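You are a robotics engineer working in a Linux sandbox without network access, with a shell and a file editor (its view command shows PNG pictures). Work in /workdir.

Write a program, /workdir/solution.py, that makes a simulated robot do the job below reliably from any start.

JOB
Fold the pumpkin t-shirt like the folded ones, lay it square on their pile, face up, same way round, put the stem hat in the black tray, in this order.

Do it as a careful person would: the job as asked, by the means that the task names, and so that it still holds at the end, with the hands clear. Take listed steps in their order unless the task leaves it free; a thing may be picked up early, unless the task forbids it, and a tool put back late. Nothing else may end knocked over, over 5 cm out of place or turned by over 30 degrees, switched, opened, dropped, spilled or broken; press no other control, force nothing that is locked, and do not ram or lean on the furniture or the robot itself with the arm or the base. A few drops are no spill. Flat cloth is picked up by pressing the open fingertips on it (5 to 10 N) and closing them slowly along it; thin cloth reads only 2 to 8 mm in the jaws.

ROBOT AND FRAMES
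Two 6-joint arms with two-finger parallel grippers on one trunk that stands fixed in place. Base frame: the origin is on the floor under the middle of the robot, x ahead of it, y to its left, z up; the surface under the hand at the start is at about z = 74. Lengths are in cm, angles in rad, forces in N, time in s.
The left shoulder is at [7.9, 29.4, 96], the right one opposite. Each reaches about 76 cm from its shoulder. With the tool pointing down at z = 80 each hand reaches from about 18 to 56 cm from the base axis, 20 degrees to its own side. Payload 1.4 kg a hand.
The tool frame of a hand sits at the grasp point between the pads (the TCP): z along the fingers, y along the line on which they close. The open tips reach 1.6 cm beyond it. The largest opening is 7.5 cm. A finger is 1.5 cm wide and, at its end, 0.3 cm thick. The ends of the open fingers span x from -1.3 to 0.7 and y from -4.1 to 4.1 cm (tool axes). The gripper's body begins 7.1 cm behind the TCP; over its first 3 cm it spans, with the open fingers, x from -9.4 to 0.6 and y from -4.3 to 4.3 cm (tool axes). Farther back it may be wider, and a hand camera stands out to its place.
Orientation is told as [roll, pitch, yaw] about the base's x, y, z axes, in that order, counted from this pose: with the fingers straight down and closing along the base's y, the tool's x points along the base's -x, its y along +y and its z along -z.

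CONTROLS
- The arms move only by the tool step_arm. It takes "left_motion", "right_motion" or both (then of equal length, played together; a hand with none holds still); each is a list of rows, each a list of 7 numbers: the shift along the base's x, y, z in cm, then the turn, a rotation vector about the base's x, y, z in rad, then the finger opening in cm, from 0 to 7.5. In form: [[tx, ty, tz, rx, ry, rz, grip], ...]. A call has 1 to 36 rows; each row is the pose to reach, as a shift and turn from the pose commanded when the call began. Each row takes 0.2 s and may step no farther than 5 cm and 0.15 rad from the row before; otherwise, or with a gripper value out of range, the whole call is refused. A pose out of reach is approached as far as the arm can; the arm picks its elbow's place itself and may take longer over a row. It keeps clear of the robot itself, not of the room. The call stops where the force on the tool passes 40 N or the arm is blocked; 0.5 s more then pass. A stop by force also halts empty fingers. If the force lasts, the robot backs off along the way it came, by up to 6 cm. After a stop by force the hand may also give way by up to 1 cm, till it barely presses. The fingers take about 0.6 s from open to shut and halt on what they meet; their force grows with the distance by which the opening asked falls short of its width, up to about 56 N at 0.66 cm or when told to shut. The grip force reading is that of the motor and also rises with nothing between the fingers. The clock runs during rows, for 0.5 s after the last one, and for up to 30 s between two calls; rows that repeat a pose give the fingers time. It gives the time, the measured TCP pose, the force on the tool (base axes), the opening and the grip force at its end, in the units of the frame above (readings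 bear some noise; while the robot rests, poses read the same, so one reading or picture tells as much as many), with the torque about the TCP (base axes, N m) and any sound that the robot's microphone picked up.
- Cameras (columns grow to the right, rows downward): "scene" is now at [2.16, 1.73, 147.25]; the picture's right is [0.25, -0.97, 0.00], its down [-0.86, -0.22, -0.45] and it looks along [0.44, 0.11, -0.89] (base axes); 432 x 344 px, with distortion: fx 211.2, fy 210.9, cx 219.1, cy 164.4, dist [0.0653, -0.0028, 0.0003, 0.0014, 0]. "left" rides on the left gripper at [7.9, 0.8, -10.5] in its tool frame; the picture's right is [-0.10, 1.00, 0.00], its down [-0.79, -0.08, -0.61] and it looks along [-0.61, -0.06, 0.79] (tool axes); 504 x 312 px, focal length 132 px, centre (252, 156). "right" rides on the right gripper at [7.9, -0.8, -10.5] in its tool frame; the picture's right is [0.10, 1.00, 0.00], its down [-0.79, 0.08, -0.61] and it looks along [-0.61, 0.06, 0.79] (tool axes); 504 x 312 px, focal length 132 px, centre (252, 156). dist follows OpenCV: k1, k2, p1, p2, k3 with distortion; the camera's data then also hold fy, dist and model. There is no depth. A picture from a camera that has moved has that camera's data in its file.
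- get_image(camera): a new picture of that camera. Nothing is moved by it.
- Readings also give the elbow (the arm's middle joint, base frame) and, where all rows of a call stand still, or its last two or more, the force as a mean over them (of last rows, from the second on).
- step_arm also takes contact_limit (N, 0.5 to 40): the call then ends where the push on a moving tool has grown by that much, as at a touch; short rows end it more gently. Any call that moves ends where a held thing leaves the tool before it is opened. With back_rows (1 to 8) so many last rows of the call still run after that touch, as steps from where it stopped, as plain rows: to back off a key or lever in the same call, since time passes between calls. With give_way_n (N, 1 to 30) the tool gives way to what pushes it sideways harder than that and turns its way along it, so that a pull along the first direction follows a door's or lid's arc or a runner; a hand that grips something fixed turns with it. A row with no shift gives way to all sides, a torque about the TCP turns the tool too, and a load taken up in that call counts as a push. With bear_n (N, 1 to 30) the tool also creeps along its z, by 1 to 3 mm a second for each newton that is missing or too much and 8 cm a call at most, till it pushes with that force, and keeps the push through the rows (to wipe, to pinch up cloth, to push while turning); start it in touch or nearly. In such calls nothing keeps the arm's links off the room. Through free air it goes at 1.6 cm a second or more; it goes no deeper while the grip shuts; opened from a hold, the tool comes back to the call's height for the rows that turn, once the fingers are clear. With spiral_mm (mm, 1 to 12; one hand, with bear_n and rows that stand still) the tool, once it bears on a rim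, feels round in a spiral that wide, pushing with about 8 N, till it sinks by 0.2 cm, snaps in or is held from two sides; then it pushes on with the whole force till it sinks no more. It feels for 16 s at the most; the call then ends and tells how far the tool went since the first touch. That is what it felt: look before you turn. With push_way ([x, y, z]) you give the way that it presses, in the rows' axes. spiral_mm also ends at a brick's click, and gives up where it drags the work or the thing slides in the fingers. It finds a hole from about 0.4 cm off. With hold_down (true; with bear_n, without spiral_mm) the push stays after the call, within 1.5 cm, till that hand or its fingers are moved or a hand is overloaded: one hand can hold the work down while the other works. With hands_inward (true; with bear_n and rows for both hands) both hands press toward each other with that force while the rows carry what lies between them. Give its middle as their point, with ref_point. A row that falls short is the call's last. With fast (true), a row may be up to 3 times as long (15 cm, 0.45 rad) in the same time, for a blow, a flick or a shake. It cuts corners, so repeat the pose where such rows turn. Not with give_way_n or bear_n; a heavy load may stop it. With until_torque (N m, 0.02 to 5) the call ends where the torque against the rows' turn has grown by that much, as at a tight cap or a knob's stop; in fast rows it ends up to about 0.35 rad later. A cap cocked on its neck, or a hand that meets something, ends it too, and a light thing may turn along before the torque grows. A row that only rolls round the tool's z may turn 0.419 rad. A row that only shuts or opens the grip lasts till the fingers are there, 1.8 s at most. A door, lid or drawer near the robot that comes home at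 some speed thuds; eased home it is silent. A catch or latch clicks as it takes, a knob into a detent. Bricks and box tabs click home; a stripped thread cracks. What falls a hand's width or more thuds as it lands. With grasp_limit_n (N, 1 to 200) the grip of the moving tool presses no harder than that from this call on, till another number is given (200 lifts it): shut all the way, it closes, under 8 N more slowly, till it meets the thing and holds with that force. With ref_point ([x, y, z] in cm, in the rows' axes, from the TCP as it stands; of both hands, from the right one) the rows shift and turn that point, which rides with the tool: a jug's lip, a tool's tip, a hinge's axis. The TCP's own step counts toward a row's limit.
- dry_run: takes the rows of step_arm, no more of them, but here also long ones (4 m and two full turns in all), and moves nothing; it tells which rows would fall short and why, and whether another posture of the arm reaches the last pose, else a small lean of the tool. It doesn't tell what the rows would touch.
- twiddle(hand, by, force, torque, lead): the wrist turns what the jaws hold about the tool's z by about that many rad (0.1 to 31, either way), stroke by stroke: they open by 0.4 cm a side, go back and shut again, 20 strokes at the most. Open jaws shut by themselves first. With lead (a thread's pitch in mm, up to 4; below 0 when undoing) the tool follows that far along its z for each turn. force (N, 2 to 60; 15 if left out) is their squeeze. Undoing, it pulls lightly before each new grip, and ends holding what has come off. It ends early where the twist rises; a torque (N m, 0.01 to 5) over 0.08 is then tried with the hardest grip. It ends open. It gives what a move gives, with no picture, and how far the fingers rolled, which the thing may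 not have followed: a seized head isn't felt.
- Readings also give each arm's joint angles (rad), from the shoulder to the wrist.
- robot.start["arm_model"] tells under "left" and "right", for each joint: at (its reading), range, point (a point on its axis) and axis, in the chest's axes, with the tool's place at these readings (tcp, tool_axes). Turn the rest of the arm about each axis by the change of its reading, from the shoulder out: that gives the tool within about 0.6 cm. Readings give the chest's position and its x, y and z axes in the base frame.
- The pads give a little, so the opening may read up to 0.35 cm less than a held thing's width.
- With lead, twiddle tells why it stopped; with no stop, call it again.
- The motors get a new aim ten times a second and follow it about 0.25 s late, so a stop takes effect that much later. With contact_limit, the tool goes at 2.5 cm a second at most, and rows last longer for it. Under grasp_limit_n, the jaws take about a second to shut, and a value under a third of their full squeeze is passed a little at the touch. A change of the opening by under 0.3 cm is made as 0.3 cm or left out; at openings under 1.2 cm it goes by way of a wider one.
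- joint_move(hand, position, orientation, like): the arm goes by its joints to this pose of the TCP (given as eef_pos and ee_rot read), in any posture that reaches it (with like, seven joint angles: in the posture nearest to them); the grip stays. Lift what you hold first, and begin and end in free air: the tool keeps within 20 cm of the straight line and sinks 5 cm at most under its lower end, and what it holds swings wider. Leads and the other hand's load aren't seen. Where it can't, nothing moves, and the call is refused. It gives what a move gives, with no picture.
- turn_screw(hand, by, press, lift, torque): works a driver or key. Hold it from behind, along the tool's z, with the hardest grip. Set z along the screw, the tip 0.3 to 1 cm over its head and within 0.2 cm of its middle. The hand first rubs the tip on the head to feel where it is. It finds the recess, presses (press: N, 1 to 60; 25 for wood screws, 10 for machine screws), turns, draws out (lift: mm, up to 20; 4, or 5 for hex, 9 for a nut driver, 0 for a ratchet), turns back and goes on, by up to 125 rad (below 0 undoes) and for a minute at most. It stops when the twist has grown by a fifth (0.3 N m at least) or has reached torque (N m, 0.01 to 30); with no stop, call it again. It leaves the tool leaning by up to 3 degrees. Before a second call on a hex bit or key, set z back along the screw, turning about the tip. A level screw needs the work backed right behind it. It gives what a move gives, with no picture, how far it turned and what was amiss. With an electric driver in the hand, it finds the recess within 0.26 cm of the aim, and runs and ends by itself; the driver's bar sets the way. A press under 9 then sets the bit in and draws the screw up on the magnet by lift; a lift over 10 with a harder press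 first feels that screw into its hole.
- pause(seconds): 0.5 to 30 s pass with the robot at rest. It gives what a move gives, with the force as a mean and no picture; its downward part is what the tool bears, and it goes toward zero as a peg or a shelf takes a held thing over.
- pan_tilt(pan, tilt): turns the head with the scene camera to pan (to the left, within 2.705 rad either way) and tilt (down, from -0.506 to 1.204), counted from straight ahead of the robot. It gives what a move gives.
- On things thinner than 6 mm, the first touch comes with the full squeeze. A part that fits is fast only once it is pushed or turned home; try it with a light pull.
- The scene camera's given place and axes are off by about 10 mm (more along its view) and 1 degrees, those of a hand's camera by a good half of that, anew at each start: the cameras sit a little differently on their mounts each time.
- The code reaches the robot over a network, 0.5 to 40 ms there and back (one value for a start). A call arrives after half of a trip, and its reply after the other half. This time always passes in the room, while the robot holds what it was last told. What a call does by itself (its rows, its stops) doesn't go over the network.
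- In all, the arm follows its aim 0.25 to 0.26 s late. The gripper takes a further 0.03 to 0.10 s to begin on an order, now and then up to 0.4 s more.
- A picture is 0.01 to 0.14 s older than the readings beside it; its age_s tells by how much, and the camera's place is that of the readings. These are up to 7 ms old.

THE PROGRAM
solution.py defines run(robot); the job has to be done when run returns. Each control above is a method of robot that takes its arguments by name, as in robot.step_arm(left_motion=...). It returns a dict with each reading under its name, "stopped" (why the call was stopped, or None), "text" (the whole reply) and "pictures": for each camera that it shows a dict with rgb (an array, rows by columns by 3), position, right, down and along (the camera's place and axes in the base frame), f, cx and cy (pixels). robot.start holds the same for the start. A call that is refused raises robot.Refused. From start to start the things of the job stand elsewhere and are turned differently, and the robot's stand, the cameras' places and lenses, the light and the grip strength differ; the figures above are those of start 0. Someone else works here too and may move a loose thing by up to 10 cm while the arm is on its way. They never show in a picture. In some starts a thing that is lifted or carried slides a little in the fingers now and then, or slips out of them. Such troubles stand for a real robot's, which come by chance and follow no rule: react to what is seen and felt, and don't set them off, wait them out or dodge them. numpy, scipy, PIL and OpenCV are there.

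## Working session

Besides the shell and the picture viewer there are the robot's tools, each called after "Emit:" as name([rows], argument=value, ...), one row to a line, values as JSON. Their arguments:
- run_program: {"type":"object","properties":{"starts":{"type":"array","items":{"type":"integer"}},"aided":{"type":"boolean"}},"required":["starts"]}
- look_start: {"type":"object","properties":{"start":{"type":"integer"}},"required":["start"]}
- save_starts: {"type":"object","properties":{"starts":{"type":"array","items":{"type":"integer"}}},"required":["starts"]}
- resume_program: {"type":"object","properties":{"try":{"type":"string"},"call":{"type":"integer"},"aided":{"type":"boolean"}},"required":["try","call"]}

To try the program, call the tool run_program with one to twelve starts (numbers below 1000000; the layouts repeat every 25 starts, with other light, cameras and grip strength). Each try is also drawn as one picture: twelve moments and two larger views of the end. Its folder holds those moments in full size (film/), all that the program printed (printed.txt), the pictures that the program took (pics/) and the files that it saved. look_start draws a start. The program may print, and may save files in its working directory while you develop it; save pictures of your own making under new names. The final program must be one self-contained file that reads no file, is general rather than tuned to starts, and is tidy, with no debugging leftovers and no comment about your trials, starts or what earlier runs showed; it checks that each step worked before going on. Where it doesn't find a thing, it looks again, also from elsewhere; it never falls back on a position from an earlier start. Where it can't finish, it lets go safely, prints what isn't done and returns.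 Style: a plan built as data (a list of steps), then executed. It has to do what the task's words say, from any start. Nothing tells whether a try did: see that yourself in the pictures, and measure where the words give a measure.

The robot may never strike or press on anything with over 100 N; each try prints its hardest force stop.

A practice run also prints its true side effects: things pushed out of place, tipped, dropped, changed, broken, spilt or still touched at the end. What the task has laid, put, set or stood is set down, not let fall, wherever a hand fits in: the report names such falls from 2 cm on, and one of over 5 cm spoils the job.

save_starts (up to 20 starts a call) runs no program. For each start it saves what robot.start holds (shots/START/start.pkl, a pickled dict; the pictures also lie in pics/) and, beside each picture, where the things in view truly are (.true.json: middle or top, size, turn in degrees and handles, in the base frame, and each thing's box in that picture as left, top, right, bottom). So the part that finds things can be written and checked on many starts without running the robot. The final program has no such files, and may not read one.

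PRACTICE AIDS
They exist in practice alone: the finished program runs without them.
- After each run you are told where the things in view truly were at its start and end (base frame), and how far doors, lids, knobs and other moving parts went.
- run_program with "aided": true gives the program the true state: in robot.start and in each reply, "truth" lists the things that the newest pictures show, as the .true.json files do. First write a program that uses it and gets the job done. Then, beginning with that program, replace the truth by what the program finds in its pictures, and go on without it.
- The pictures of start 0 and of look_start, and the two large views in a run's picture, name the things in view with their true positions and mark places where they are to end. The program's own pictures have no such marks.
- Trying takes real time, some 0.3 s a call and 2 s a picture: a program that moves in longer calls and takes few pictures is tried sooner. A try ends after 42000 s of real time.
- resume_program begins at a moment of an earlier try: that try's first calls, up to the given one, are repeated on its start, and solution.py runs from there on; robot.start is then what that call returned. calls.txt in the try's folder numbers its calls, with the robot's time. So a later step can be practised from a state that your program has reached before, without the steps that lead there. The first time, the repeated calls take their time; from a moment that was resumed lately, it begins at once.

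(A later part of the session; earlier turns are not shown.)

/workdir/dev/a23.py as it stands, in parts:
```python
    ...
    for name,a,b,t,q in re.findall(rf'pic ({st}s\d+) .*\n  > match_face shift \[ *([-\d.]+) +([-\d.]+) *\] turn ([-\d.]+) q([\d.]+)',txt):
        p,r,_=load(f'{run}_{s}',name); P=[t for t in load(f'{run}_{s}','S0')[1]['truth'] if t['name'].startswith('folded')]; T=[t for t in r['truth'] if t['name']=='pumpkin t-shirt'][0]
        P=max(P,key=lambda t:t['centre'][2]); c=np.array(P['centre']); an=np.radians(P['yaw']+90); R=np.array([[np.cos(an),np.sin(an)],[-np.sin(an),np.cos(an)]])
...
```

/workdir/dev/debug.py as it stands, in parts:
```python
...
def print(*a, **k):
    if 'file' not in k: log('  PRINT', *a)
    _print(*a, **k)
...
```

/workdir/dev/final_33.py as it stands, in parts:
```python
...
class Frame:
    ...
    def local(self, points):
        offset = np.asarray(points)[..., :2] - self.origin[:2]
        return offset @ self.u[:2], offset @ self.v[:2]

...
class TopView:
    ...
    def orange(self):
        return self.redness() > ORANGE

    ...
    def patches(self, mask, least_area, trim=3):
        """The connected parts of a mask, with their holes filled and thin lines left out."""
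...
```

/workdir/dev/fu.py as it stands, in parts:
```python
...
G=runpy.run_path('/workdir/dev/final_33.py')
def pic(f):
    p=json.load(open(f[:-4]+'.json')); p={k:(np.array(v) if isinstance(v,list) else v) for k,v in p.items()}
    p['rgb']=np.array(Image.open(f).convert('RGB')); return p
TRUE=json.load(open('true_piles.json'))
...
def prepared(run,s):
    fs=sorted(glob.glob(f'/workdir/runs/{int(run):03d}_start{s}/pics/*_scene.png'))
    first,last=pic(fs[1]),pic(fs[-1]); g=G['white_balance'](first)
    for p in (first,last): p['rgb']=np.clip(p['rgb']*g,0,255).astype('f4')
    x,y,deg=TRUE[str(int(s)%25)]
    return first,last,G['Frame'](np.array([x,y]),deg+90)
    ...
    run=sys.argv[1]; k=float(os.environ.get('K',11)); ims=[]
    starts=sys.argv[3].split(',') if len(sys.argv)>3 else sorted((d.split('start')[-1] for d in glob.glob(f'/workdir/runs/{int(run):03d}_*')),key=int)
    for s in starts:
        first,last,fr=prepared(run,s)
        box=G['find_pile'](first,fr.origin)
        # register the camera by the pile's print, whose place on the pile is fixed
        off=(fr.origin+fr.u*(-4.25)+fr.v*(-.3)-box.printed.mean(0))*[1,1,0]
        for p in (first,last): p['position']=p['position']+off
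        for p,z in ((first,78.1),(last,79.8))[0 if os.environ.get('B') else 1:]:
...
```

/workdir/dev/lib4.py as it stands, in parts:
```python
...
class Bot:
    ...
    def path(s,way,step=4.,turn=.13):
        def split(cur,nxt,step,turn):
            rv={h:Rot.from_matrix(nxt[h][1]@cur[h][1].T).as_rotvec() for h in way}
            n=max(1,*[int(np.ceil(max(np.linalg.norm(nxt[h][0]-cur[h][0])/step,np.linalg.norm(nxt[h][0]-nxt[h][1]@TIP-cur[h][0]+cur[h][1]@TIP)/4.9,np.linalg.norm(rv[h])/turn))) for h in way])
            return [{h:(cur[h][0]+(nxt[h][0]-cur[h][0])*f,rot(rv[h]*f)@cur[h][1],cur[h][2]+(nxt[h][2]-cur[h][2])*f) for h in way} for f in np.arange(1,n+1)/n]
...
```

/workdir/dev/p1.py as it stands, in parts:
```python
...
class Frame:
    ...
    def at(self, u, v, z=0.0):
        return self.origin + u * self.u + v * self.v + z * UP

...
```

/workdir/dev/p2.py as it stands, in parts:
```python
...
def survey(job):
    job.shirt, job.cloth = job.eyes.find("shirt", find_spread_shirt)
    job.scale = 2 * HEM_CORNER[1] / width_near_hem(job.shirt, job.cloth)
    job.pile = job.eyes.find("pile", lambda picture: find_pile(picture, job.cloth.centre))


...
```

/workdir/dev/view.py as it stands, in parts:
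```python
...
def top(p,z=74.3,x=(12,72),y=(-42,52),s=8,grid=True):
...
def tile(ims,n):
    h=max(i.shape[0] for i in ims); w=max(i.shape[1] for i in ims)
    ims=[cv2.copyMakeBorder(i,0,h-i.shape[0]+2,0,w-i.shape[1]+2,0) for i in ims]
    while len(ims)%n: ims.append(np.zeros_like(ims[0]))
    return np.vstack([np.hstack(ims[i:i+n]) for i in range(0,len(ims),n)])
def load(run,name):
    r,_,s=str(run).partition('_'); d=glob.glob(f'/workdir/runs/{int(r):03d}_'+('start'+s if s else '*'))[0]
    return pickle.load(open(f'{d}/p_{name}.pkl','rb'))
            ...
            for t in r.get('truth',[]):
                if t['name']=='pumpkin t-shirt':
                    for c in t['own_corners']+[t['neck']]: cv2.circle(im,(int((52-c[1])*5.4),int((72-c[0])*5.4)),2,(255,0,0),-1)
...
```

View /workdir/v/a.png

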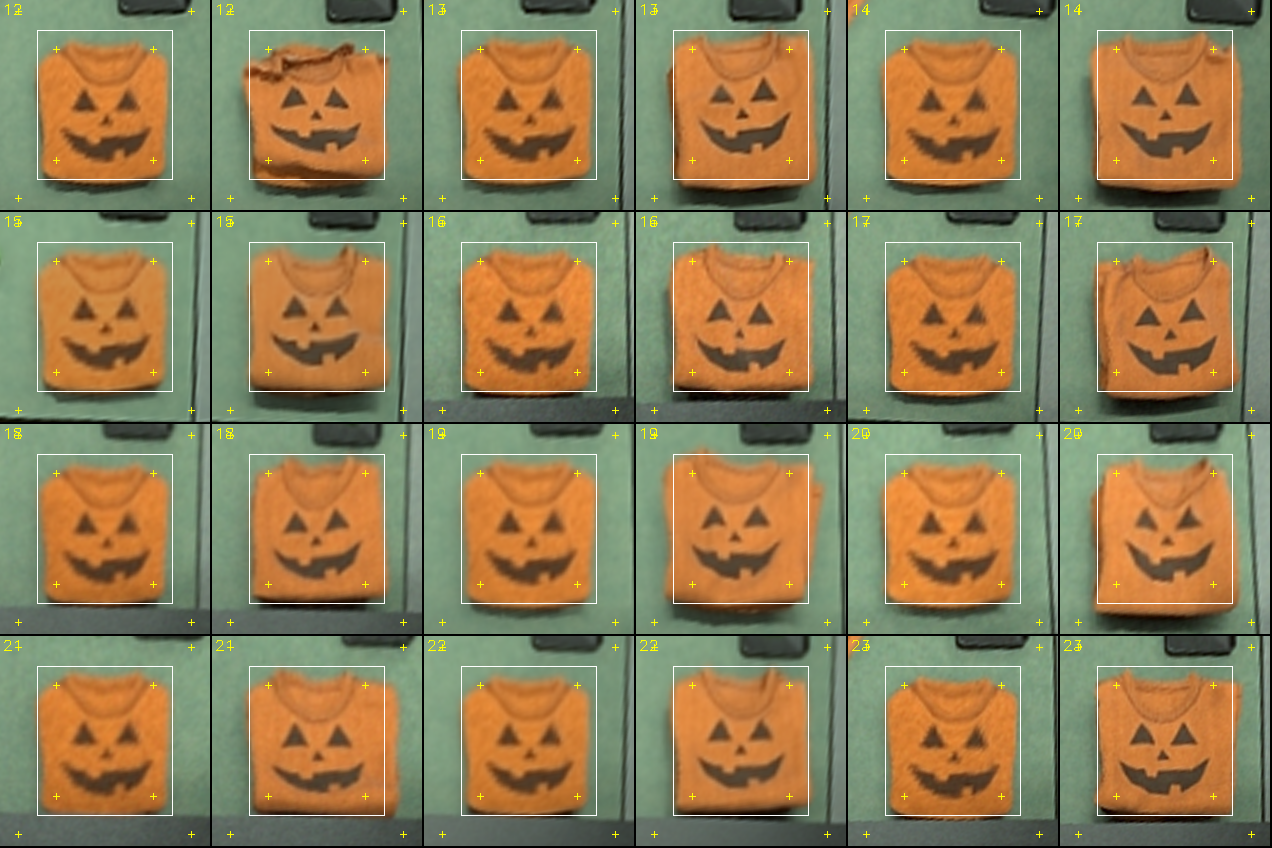

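View /workdir/v/o.png

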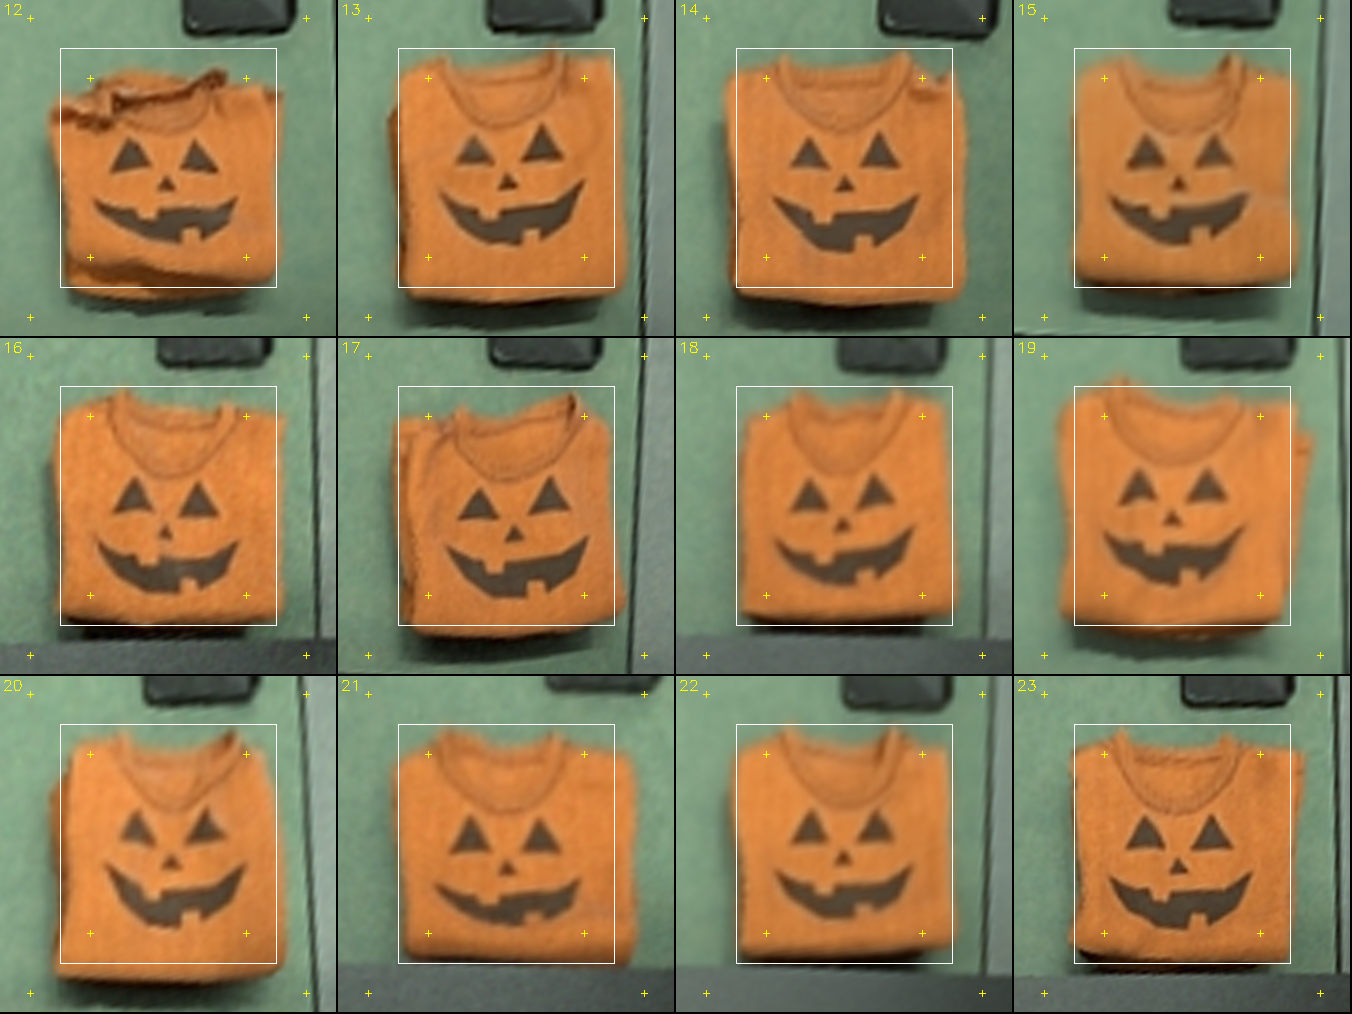

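```bash
cd /workdir/dev
cat > mu.py <<'E'
# mu.py RUN..: size of the laid shirt from the last scene picture (pile frame); for aided runs also the true box
from fu import *
def measure(run,s):
    first,last,fr=prepared(run,s)
    box=G['find_pile'](first,fr.origin)
    off=(fr.origin+fr.u*(-3.7)+fr.v*(-.3)-box.printed.mean(0))*[1,1,0]
    out=[]
    for p,z in ((first,77.6),(last,79.3)):
        p['position']=p['position']+off
        view=G['TopView'](p,z,fr.origin,17,0.1); pt=G['nearest'](view.patches(view.orange(),150),fr.origin)
        u,v=fr.local(pt.points)
        rows=[(v[abs(u-a)<.3].max(),v[abs(u-a)<.3].min()) for a in np.arange(-7,6.1,1) if (abs(u-a)<.3).any()]
        L,R=np.array(rows).T
        out.append((L,R,np.percentile(u[abs(v)<6],.3),u.max(),u[(v>6.3)&(v<7.3)].max(),u[(v<-6.3)&(v>-7.3)].max()))
    return out
for run in sys.argv[1:]:
  for d in sorted(glob.glob(f'/workdir/runs/{int(run):03d}_*'),key=lambda d:int(d.split('start')[-1])):
    s=d.split('start')[-1]
    try: (L0,R0,n0,f0,a0,b0),(L,R,n,f,a,b)=measure(run,s)
    except Exception as e: print(s,'?',e); continue
    t=''
    if os.path.exists(d+'/p_S14.pkl'):
        r=load(f'{run}_{s}','S14')[1]; T=[t for t in r['truth'] if t['name']=='pumpkin t-shirt'][0]; t=f" TRUE size {T.get('size')}"
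    print(f"{s}: pile w {np.median(L0-R0):.1f} u {n0:.1f}..{f0:.1f} sh {a0:.1f},{b0:.1f}| laid w med {np.median(L-R):.1f} max {L.max()-R.min():.1f} L {np.median(L):.1f}/{L.max():.1f} R {np.median(R):.1f}/{R.min():.1f} u {n:.1f}..{f:.1f} len {f-n:.1f} sh {a:.1f},{b:.1f}{t}")
E
python3 mu.py 33 32; python3 - <<'E'
from view import *
r=load('32_331','S14')[1]
for t in r['truth']:
    if 'pumpkin' in t['name']: print(t)
E
```

```text
12: pile w 17.0 u -10.0..9.2 sh 8.1,7.9| laid w med 18.1 max 19.5 L 9.0/9.9 R -9.4/-9.6 u -10.4..9.0 len 19.3 sh 7.3,7.8
13: pile w 17.4 u -10.0..9.6 sh 8.5,8.6| laid w med 19.2 max 19.8 L 9.2/9.6 R -9.9/-10.2 u -10.9..10.7 len 21.6 sh 9.7,10.0
14: pile w 17.7 u -10.3..9.5 sh 8.5,8.4| laid w med 19.8 max 20.3 L 9.5/9.8 R -10.2/-10.4 u -11.2..10.4 len 21.6 sh 9.3,9.3
15: pile w 16.6 u -9.5..9.7 sh 8.6,8.3| laid w med 18.3 max 18.8 L 8.9/9.1 R -9.4/-9.7 u -9.8..10.1 len 19.8 sh 9.6,9.1
16: pile w 17.3 u -10.0..9.7 sh 8.7,8.4| laid w med 18.8 max 19.3 L 9.2/9.6 R -9.6/-9.8 u -10.0..10.4 len 20.4 sh 9.5,8.9
17: pile w 17.0 u -10.0..9.1 sh 7.9,7.9| laid w med 18.2 max 19.5 L 9.1/9.4 R -9.1/-10.2 u -10.6..10.1 len 20.8 sh 8.2,9.4
18: pile w 16.5 u -9.6..9.3 sh 8.1,8.3| laid w med 17.8 max 18.3 L 8.7/8.8 R -9.1/-9.5 u -9.7..10.3 len 20.0 sh 8.6,9.9
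19: pile w 17.2 u -9.9..9.9 sh 8.7,8.7| laid w med 19.6 max 21.3 L 10.0/10.3 R -9.9/-11.0 u -10.3..11.4 len 21.8 sh 11.0,9.5
20: pile w 17.3 u -10.0..9.5 sh 8.6,8.4| laid w med 19.0 max 19.7 L 9.3/9.7 R -9.8/-10.0 u -11.3..10.0 len 21.3 sh 9.4,9.2
21: pile w 17.1 u -9.2..9.9 sh 8.6,8.9| laid w med 19.7 max 20.5 L 8.9/9.4 R -10.9/-11.1 u -9.3..10.2 len 19.4 sh 9.0,8.9
22: pile w 16.5 u -9.4..9.3 sh 8.2,8.1| laid w med 18.2 max 18.9 L 8.9/9.4 R -9.1/-9.5 u -9.3..10.3 len 19.6 sh 9.4,9.1
23: pile w 17.0 u -9.8..9.2 sh 8.1,7.9| laid w med 18.5 max 19.6 L 8.9/9.3 R -9.5/-10.3 u -10.0..10.1 len 20.1 sh 9.4,8.9
300: pile w 17.4 u -10.2..9.7 sh 8.5,8.4| laid w med 19.5 max 20.4 L 9.4/9.9 R -10.1/-10.5 u -10.6..10.0 len 20.6 sh 9.1,9.0 TRUE size None
303: pile w 16.9 u -9.6..9.6 sh 8.6,8.3| laid w med 19.4 max 20.2 L 9.2/9.7 R -10.1/-10.5 u -11.3..9.4 len 20.7 sh 9.2,8.5 TRUE size None
304: pile w 17.0 u -9.7..9.3 sh 8.2,7.9| laid w med 17.7 max 18.6 L 9.2/9.8 R -8.4/-8.8 u -9.9..9.8 len 19.7 sh 9.3,8.9 TRUE size None
305: pile w 16.9 u -9.4..9.6 sh 8.4,8.4| laid w med 19.8 max 20.4 L 9.2/9.7 R -10.4/-10.6 u -9.7..9.9 len 19.5 sh 9.4,8.2 TRUE size None
306: pile w 16.9 u -9.9..9.5 sh 8.4,8.2| laid w med 18.8 max 19.5 L 8.9/9.5 R -9.7/-10.0 u -10.2..10.5 len 20.7 sh 10.1,10.2 TRUE size None
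307: pile w 16.6 u -9.5..9.3 sh 8.2,8.2| laid w med 19.7 max 21.2 L 9.1/10.4 R -10.6/-10.8 u -9.5..9.6 len 19.1 sh 8.6,9.3 TRUE size None
308: pile w 17.3 u -10.1..9.3 sh 8.2,8.1| laid w med 19.3 max 19.6 L 9.8/10.0 R -9.4/-9.5 u -11.0..10.0 len 21.0 sh 8.7,9.6 TRUE size None
309: pile w 16.8 u -9.6..9.4 sh 8.2,8.0| laid w med 16.6 max 17.3 L 8.4/8.7 R -8.2/-8.6 u -9.8..10.1 len 19.9 sh 9.3,8.7 TRUE size None
310: pile w 16.9 u -10.0..9.3 sh 8.2,8.0| laid w med 17.5 max 19.1 L 8.9/9.4 R -8.5/-9.7 u -11.1..10.0 len 21.1 sh 8.2,9.9 TRUE size None
331: pile w 17.5 u -10.1..10.0 sh 8.9,8.9| laid w med 19.4 max 20.2 L 9.5/9.9 R -9.8/-10.2 u -10.8..10.6 len 21.4 sh 9.8,9.0 TRUE size None
333: pile w 17.0 u -9.8..9.4 sh 8.3,8.3| laid w med 19.3 max 20.0 L 9.2/9.4 R -10.2/-10.6 u -10.7..10.1 len 20.8 sh 8.3,9.2 TRUE size None
335: pile w 17.1 u -10.2..9.4 sh 8.2,8.1| laid w med 19.7 max 20.0 L 10.2/10.4 R -9.3/-9.6 u -10.8..10.1 len 20.9 sh 9.3,10.0 TRUE size None
{'name': 'pumpkin t-shirt', 'centre': [32.1, -16.5, 79.2], 'corners': [[40.5, -6.7, 78.9], [24.4, -7.2, 80.0], [23.5, -25.6, 78.5], [40.1, -26.2, 79.0]], 'top_z': 81.8, 'own_corners': [[40.2, -13.5, 78.8], [39.9, -22.8, 78.7], [35.7, -13.8, 79.3], [35.1, -18.7, 78.7]], 'lies_open': 0.29, 'neck': [41.4, -14.8, 78.3]}
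{'name': 'folded pumpkin t-shirt', 'centre': [33.1, -16.1, 77.0], 'size': [18.0, 19.9, 2.0], 'yaw': -88.0, 'tilt': 0, 'foot_top_z': [76.0, 78.1]}
{'name': 'folded pumpkin t-shirt', 'centre': [33.8, -16.7, 75.0], 'size': [18.0, 19.9, 2.0], 'yaw': -90.0, 'tilt': 0, 'foot_top_z': [73.7, 76.2]}
```

```bash
cd /workdir/dev; cat > su.py <<'E'
# su.py RUN COLS start:idx,idx ... : scene pictures of an unaided run from above
from fu import *
run=sys.argv[1]; ims=[]; k=float(os.environ.get('K',6))
for spec in sys.argv[3:]:
    s,idx=spec.split(':'); d=f'/workdir/runs/{int(run):03d}_start{s}/pics'
    fs=sorted(glob.glob(d+'/*_scene.png')); first=pic(fs[1]); g=G['white_balance'](first); first['rgb']=(first['rgb']*g).astype('f4')
    fr,_=G['find_spread_shirt'](first); yc=int(fr.at(15,0)[1])
    for i in idx.split(','):
        f=glob.glob(f'{d}/{int(i):03d}_*.png')[0]; p=pic(f)
        if 'scene' in f:
            p['rgb']=np.clip(p['rgb']*g,0,255).astype('u1'); im=top(p,z=75,s=k,x=(16,72),y=(yc-18,yc+18))
        else: im=cv2.convertScaleAbs(cv2.resize(p['rgb'][30:230,130:374,::-1],None,fx=1.35,fy=1.35,interpolation=cv2.INTER_CUBIC),alpha=1.25)
        cv2.putText(im,f'{s}/{i}',(20,im.shape[0]-8),0,.5,(0,255,255),1); ims.append(im)
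cv2.imwrite('/workdir/v/o.png',tile(ims,int(sys.argv[2])))
E
for s in 19 14; do ls ../runs/033_start$s/pics/*scene.png | xargs -n1 basename | cut -c1-3 | tr '\n' ' '; echo; done; python3 su.py 33 6 12:34,46,65,76,111,123; cp ../v/o.png ../v/a.png; python3 su.py 33 4 12:137,138,141,142,147,148,155,156,158,159,162,163,168,172,173
```

```text
000 003 004 011 024 026 028 033 034 044 045 063 065 067 072 083 084 118 129 130 167 181 182 183 204 205 
000 004 005 012 025 027 029 034 035 046 047 060 065 076 077 115 126 141 142 179 192 193 194 218 219 
```

View /workdir/v/a.png

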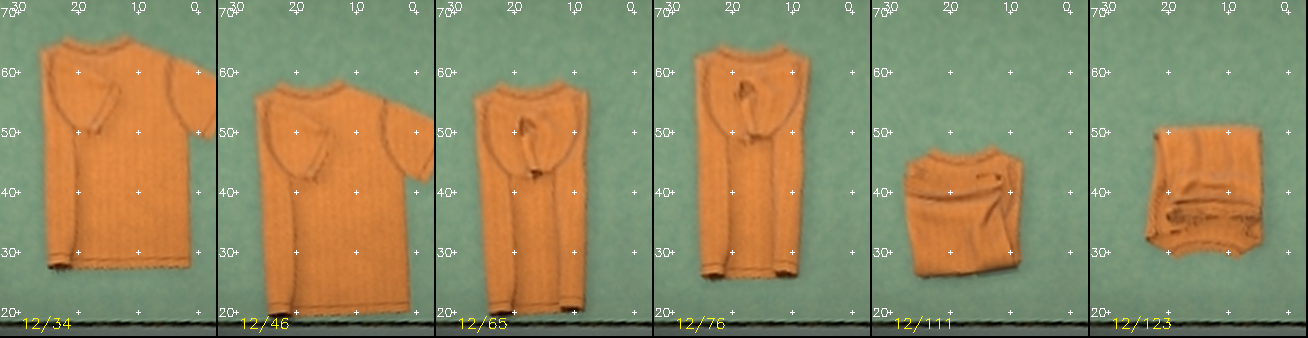

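View /workdir/v/o.png

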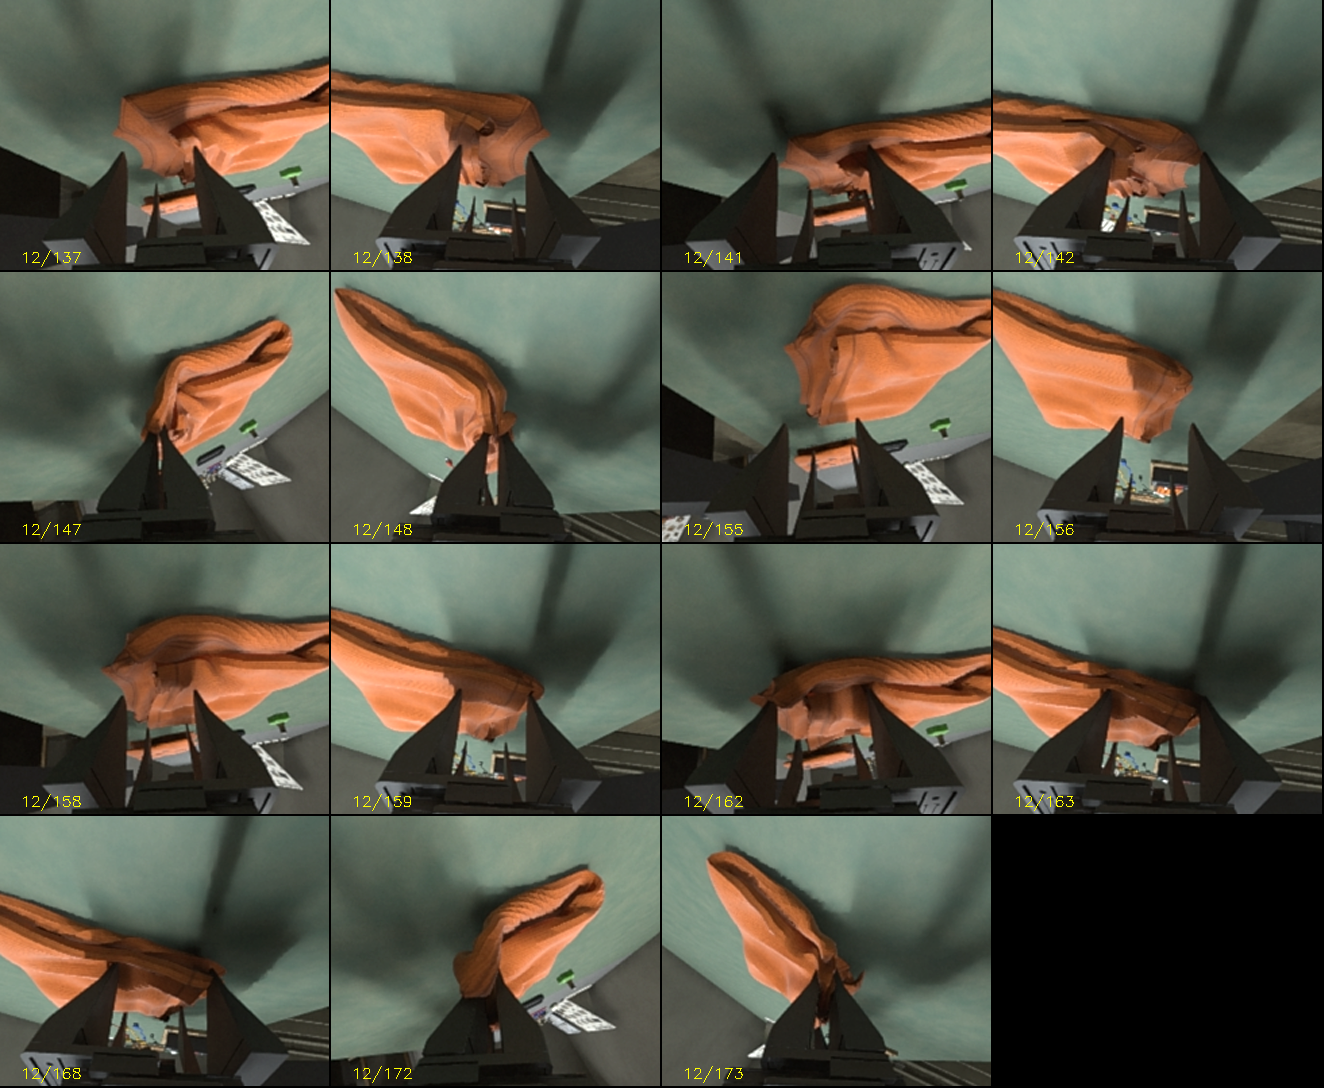

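```bash
cd /workdir/dev; python3 - <<'E'
from view import *
ims=[]
for s in range(12,24):
    im=cv2.imread(f'/workdir/runs/033_start{s}/film.png')[600:850,960:1280]
    im=cv2.convertScaleAbs(im,alpha=1.2); cv2.putText(im,str(s),(4,240),0,.6,(0,255,255),2); ims.append(im)
cv2.imwrite('/workdir/v/b.png',tile(ims,4))
E
python3 - <<'E'
import glob,subprocess
specs=[]
for s in range(12,24):
    fs=sorted(glob.glob(f'/workdir/runs/033_start{s}/pics/*.png')); names=[f.split('/')[-1][:-4] for f in fs]
    # scene pictures around the first run of paired hand pictures (the cross fold)
    idx=[i for i in range(8,len(names)-3) if [n[4:] for n in names[i:i+4]]==['left','right','left','right']]
    a=idx[0]; before=[n for n in names[:a] if 'scene' in n][-1]; after=[n for n in names[a:] if 'scene' in n][0]
    b=[i for i in idx if names[i]>after][0]; turned=[n for n in names[:b] if 'scene' in n][-1]
    specs.append(f"{s}:{int(before[:3])},{int(after[:3])},{int(turned[:3])}")
print(specs)
subprocess.run('K=4.1 python3 su.py 33 9 '+' '.join(specs),shell=True)
E
```

```text
['12:77,111,123', '13:76,110,122', '14:77,115,142', '15:77,111,123', '16:79,113,125', '17:78,112,124', '18:77,116,128', '19:84,118,130', '20:75,112,124', '21:86,119,131', '22:77,116,128', '23:72,106,119']
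```

View /workdir/v/b.png

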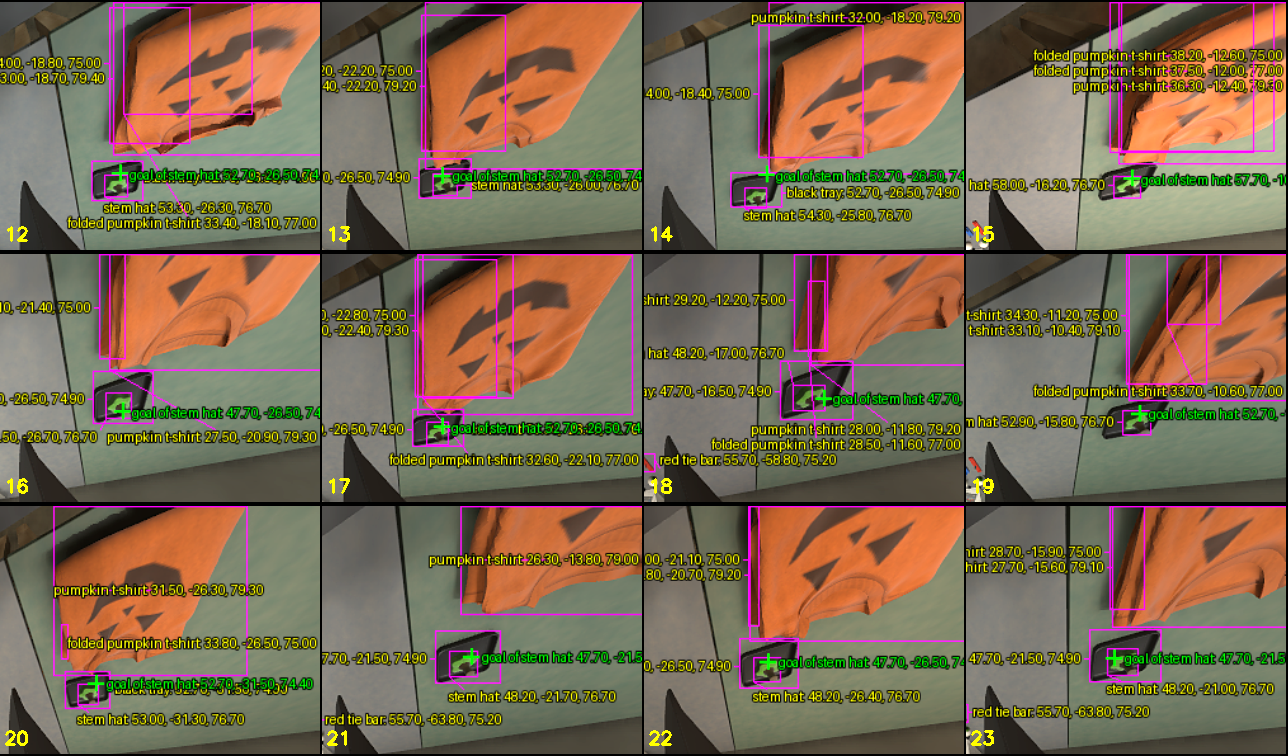

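View /workdir/v/o.png

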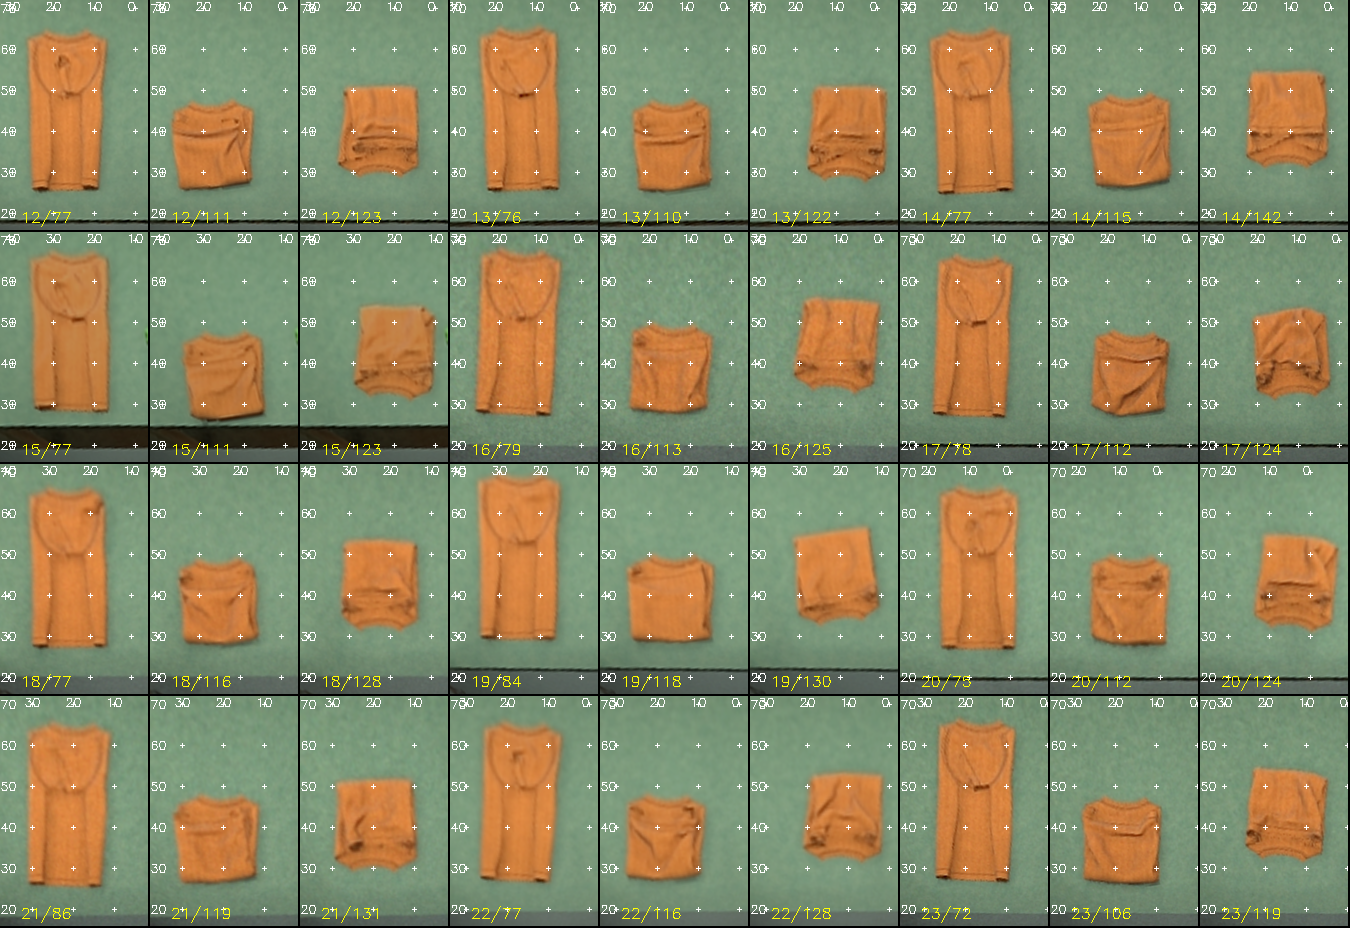

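```bash
cd /workdir/dev; cat > wu.py <<'E'
# wu.py RUN..: fold lines after each side fold, from the scene pictures alone
from fu import *
for run in sys.argv[1:]:
  A=[]
  for d in sorted(glob.glob(f'/workdir/runs/{int(run):03d}_*'),key=lambda d:int(d.split('start')[-1])):
    s=d.split('start')[-1]
    if run=='32' and s not in '303 305 307 331 333 335': continue
    fs=sorted(glob.glob(d+'/pics/*_scene.png')); first=pic(fs[1]); g=G['white_balance'](first); first['rgb']=(first['rgb']*g).astype('f4')
    fr,pt=G['find_spread_shirt'](first); sc=30.1/G['width_near_hem'](fr,pt)
    def widths(fr,pt):
        u,v=fr.local(pt.points); return np.array([sc*np.sum(abs(u-a)<1)*.0625/2 for a in (3,10,19,28,34)])
    def left(fr,pt):
        u,v=fr.local(pt.points); return np.array([v[abs(u-a)<1].max() for a in (3,10,19,28,34)])
    one=two=None; n1=n2=0
    for f in fs[2:]:
        p=pic(f); p['rgb']=(p['rgb']*g).astype('f4'); pt=G['nearest'](G['cloth_patches'](p,.5),fr.at(20,0))
        if pt is None or pt.area<560: continue
        fits=[G['fit_outline'](p,pt,G['shirt_outline'](k),fr) for k in ((),(1,),(1,-1))]; k=int(np.argmax([q for _,q in fits]))
        if fits[k][1]<.9: continue
        fr=fits[k][0]
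        if k==1 and pt.area>880:
            u,v=fr.local(pt.points); r=np.array([v[abs(u-a)<1].min() for a in (6,10,14,19)]); line=np.polyfit((6,10,14,19),r,1)
            if one is None or True: one=sc*(left(fr,pt)-np.polyval(line,(3,10,19,28,34)))-15.05
        if k==2 and pt.area>620: two=widths(fr,pt)
    if one is None or two is None: print(s,'?'); continue
    print(s,f'scale {sc:.3f} left',one.round(1),'right',(two-one).round(1),'width',two.round(1)); A.append((one,two-one,two))
  print('mean',np.mean(A,0).round(1).tolist(),'\nsd',np.std(A,0).round(1).tolist())
E
python3 wu.py 33 32; python3 a20.py 32 2>&1 | tail -16; grep -h hem_width ../runs/032_start{303,305,307,331,333,335}/log.txt | tr -d '\n'
```

```text
12 scale 1.002 left [9.  9.1 8.9 9.  9. ] right [ 7.4  8.   8.9  9.2 10.1] width [16.4 17.1 17.8 18.2 19.1]
13 scale 0.993 left [9.  9.1 8.9 9.2 9.3] right [8.6 8.8 9.  9.  9.5] width [17.5 17.9 17.9 18.1 18.8]
14 scale 0.975 left [9.3 9.3 9.1 9.6 9.8] right [8.9 8.8 9.3 8.8 9.3] width [18.2 18.1 18.4 18.5 19. ]
15 scale 1.002 left [8.2 8.6 9.  9.5 9.9] right [ 9.9 10.   9.3  9.   8.7] width [18.1 18.5 18.3 18.5 18.6]
16 scale 0.984 left [9.2 9.1 9.1 9.3 9.3] right [9.1 9.5 9.4 9.4 9.7] width [18.3 18.6 18.5 18.7 19. ]
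17 scale 1.010 left [9.3 9.  8.9 9.  9. ] right [8.7 9.2 9.4 9.  9.1] width [17.9 18.2 18.3 18.  18.2]
18 scale 1.020 left [9.4 9.3 9.3 9.6 9.7] right [9.2 9.3 9.3 9.  8.8] width [18.6 18.6 18.6 18.6 18.5]
19 scale 0.985 left [9.2 9.3 9.2 9.6 9.7] right [9.  9.2 9.3 9.3 9.8] width [18.2 18.5 18.5 18.9 19.5]
20 scale 1.000 left [8.8 8.9 9.  9.1 9.3] right [9.3 9.6 9.5 9.5 9.7] width [18.2 18.5 18.5 18.6 19. ]
21 scale 0.995 left [ 9.5  9.5  9.6  9.9 10. ] right [8.4 9.1 9.5 9.4 9.5] width [18.  18.6 19.2 19.2 19.6]
22 scale 1.019 left [8.8 8.9 9.  9.3 9.5] right [8.8 9.1 9.1 9.3 9.7] width [17.6 18.  18.1 18.7 19.1]
23 scale 0.997 left [8.6 8.9 9.1 9.1 9.4] right [9.5 9.4 9.4 9.  9.2] width [18.1 18.3 18.5 18.1 18.6]
mean [[9.0, 9.1, 9.1, 9.4, 9.5], [8.9, 9.2, 9.3, 9.2, 9.4], [17.9, 18.2, 18.4, 18.5, 18.9]] 
sd [[0.4, 0.2, 0.2, 0.3, 0.3], [0.6, 0.5, 0.2, 0.2, 0.4], [0.5, 0.4, 0.3, 0.3, 0.4]]
303 scale 1.010 left [ 9.4  9.5 10.  10.4 10.8] right [8.3 8.4 8.5 8.6 8.9] width [17.7 17.9 18.6 19.  19.7]
305 scale 0.993 left [9.4 9.3 9.2 9.4 9.5] right [9.  9.2 9.3 9.1 9.2] width [18.4 18.5 18.5 18.5 18.7]
307 scale 1.003 left [ 8.9  9.3  9.2  9.9 10.1] right [9.2 9.5 9.6 8.9 9.2] width [18.1 18.8 18.8 18.8 19.3]
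331 scale 0.967 left [9.  9.1 9.2 9.6 9.7] right [8.7 9.1 9.4 9.4 9.8] width [17.8 18.3 18.6 18.9 19.5]
333 scale 1.004 left [9.5 9.2 9.2 9.4 9.4] right [9.2 9.4 9.4 9.  9.2] width [18.7 18.6 18.6 18.4 18.6]
335 scale 0.997 left [9.1 9.  8.9 9.  9.1] right [8.9 8.9 9.1 9.  9.1] width [18.  17.8 18.  18.  18.2]
mean [[9.2, 9.2, 9.3, 9.6, 9.8], [8.9, 9.1, 9.2, 9.0, 9.2], [18.1, 18.3, 18.5, 18.6, 19.0]] 
sd [[0.2, 0.2, 0.4, 0.4, 0.6], [0.3, 0.4, 0.4, 0.2, 0.3], [0.4, 0.4, 0.3, 0.3, 0.5]]
32 300 close 0.81/48 0.81/48 | lift 0.81/49 0.81/48 | then 0.81/49 0.78/48 | hem moved L [ 5.2 -0.8  3.7] R [3.8 1.1 2.6] hang [2. 3.] 
32 303 close 0.46/13 0.29/58 | lift 0.46/12 0.29/58 | then 0.46/12 0.29/58 | hem moved L [3.3 0.2 2.5] R [3.1 0.4 1.4] hang [3. 3.] 
32 304 close 0.87/17 0.69/5 | lift 0.85/17 0.45/53 | then 0.85/17 0.45/53 | hem moved L [ 4.9 -0.7  3.6] R [4.4 0.3 3.3] hang [2. 2.] 
32 305 close 0.75/25 0.75/23 | lift 0.75/24 0.72/23 | then 0.75/25 0.72/22 | hem moved L [ 3.6 -0.1  3.1] R [ 3.8 -0.7  2.4] hang [1. 2.] 
32 306 close 0.81/43 0.7/45 | lift 0.81/43 0.7/44 | then 0.81/43 0.7/44 | hem moved L [5.  0.6 3.4] R [3.3 1.2 2.4] hang [2. 2.] 
32 307 close 0.37/6 0.47/7 | lift 0.19/58 0.31/58 | then 0.19/58 0.31/58 | hem moved L [3.3 0.3 2.6] R [2.3 0.  1.3] hang [4. 4.] 
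32 308 close 0.72/16 0.84/46 | lift 0.72/15 0.84/46 | then 0.72/16 0.84/46 | hem moved L [1.6 1.  1.3] R [4.7 0.7 3. ] hang [0. 3.] 
32 309 close 0.8/47 0.84/46 | lift 0.8/47 0.84/46 | then 0.8/46 0.84/45 | hem moved L [3.9 0.2 2.8] R [3.5 1.5 2.7] hang [0. 1.] 
32 310 close 0.37/55 0.83/50 | lift 0.37/55 0.83/49 | then 0.37/55 0.83/49 | hem moved L [3.8 1.9 3.5] R [3.4 1.4 2.8] hang [3. 4.] 
32 331 close 0.74/20 0.74/16 | lift 0.74/19 0.74/14 | then 0.74/19 0.74/14 | hem moved L [ 4.7 -1.   4. ] R [3.9 0.1 2.9] hang [3. 3.] 
32 333 close 0.7/9 0.75/46 | lift 0.7/8 0.75/46 | then 0.7/8 0.75/46 | hem moved L [4.4 0.  1.9] R [3.7 0.1 1.9] hang [0. 1.] 
32 335 close 0.85/23 0.83/54 | lift 0.85/22 0.81/53 | then 0.84/23 0.81/54 | hem moved L [ 3.2 -0.5  2.7] R [4.  0.5 2.1] hang [2. 2.] 
  > hem_width 24.06  > hem_width 19.16  > hem_width 19.04  > hem_width 17.85  > hem_width 25.52  > hem_width 24.52  > hem_width 24.27  > hem_width 18.99  > hem_width 18.90  > hem_width 17.83  > hem_width 25.68  > hem_width 24.55  > hem_width 23.86  > hem_width 18.72  > hem_width 18.70  > hem_width 18.11  > hem_width 26.12  > hem_width 25.11  > hem_width 24.04  > hem_width 19.77  > hem_width 18.62  > hem_width 17.65  > hem_width 24.54  > hem_width 24.55  > hem_width 24.40  > hem_width 19.81  > hem_width 18.16  > hem_width 24.76  > hem_width 24.67  > hem_width 24.30  > hem_width 18.83  > hem_width 18.59  > hem_width 17.67
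```

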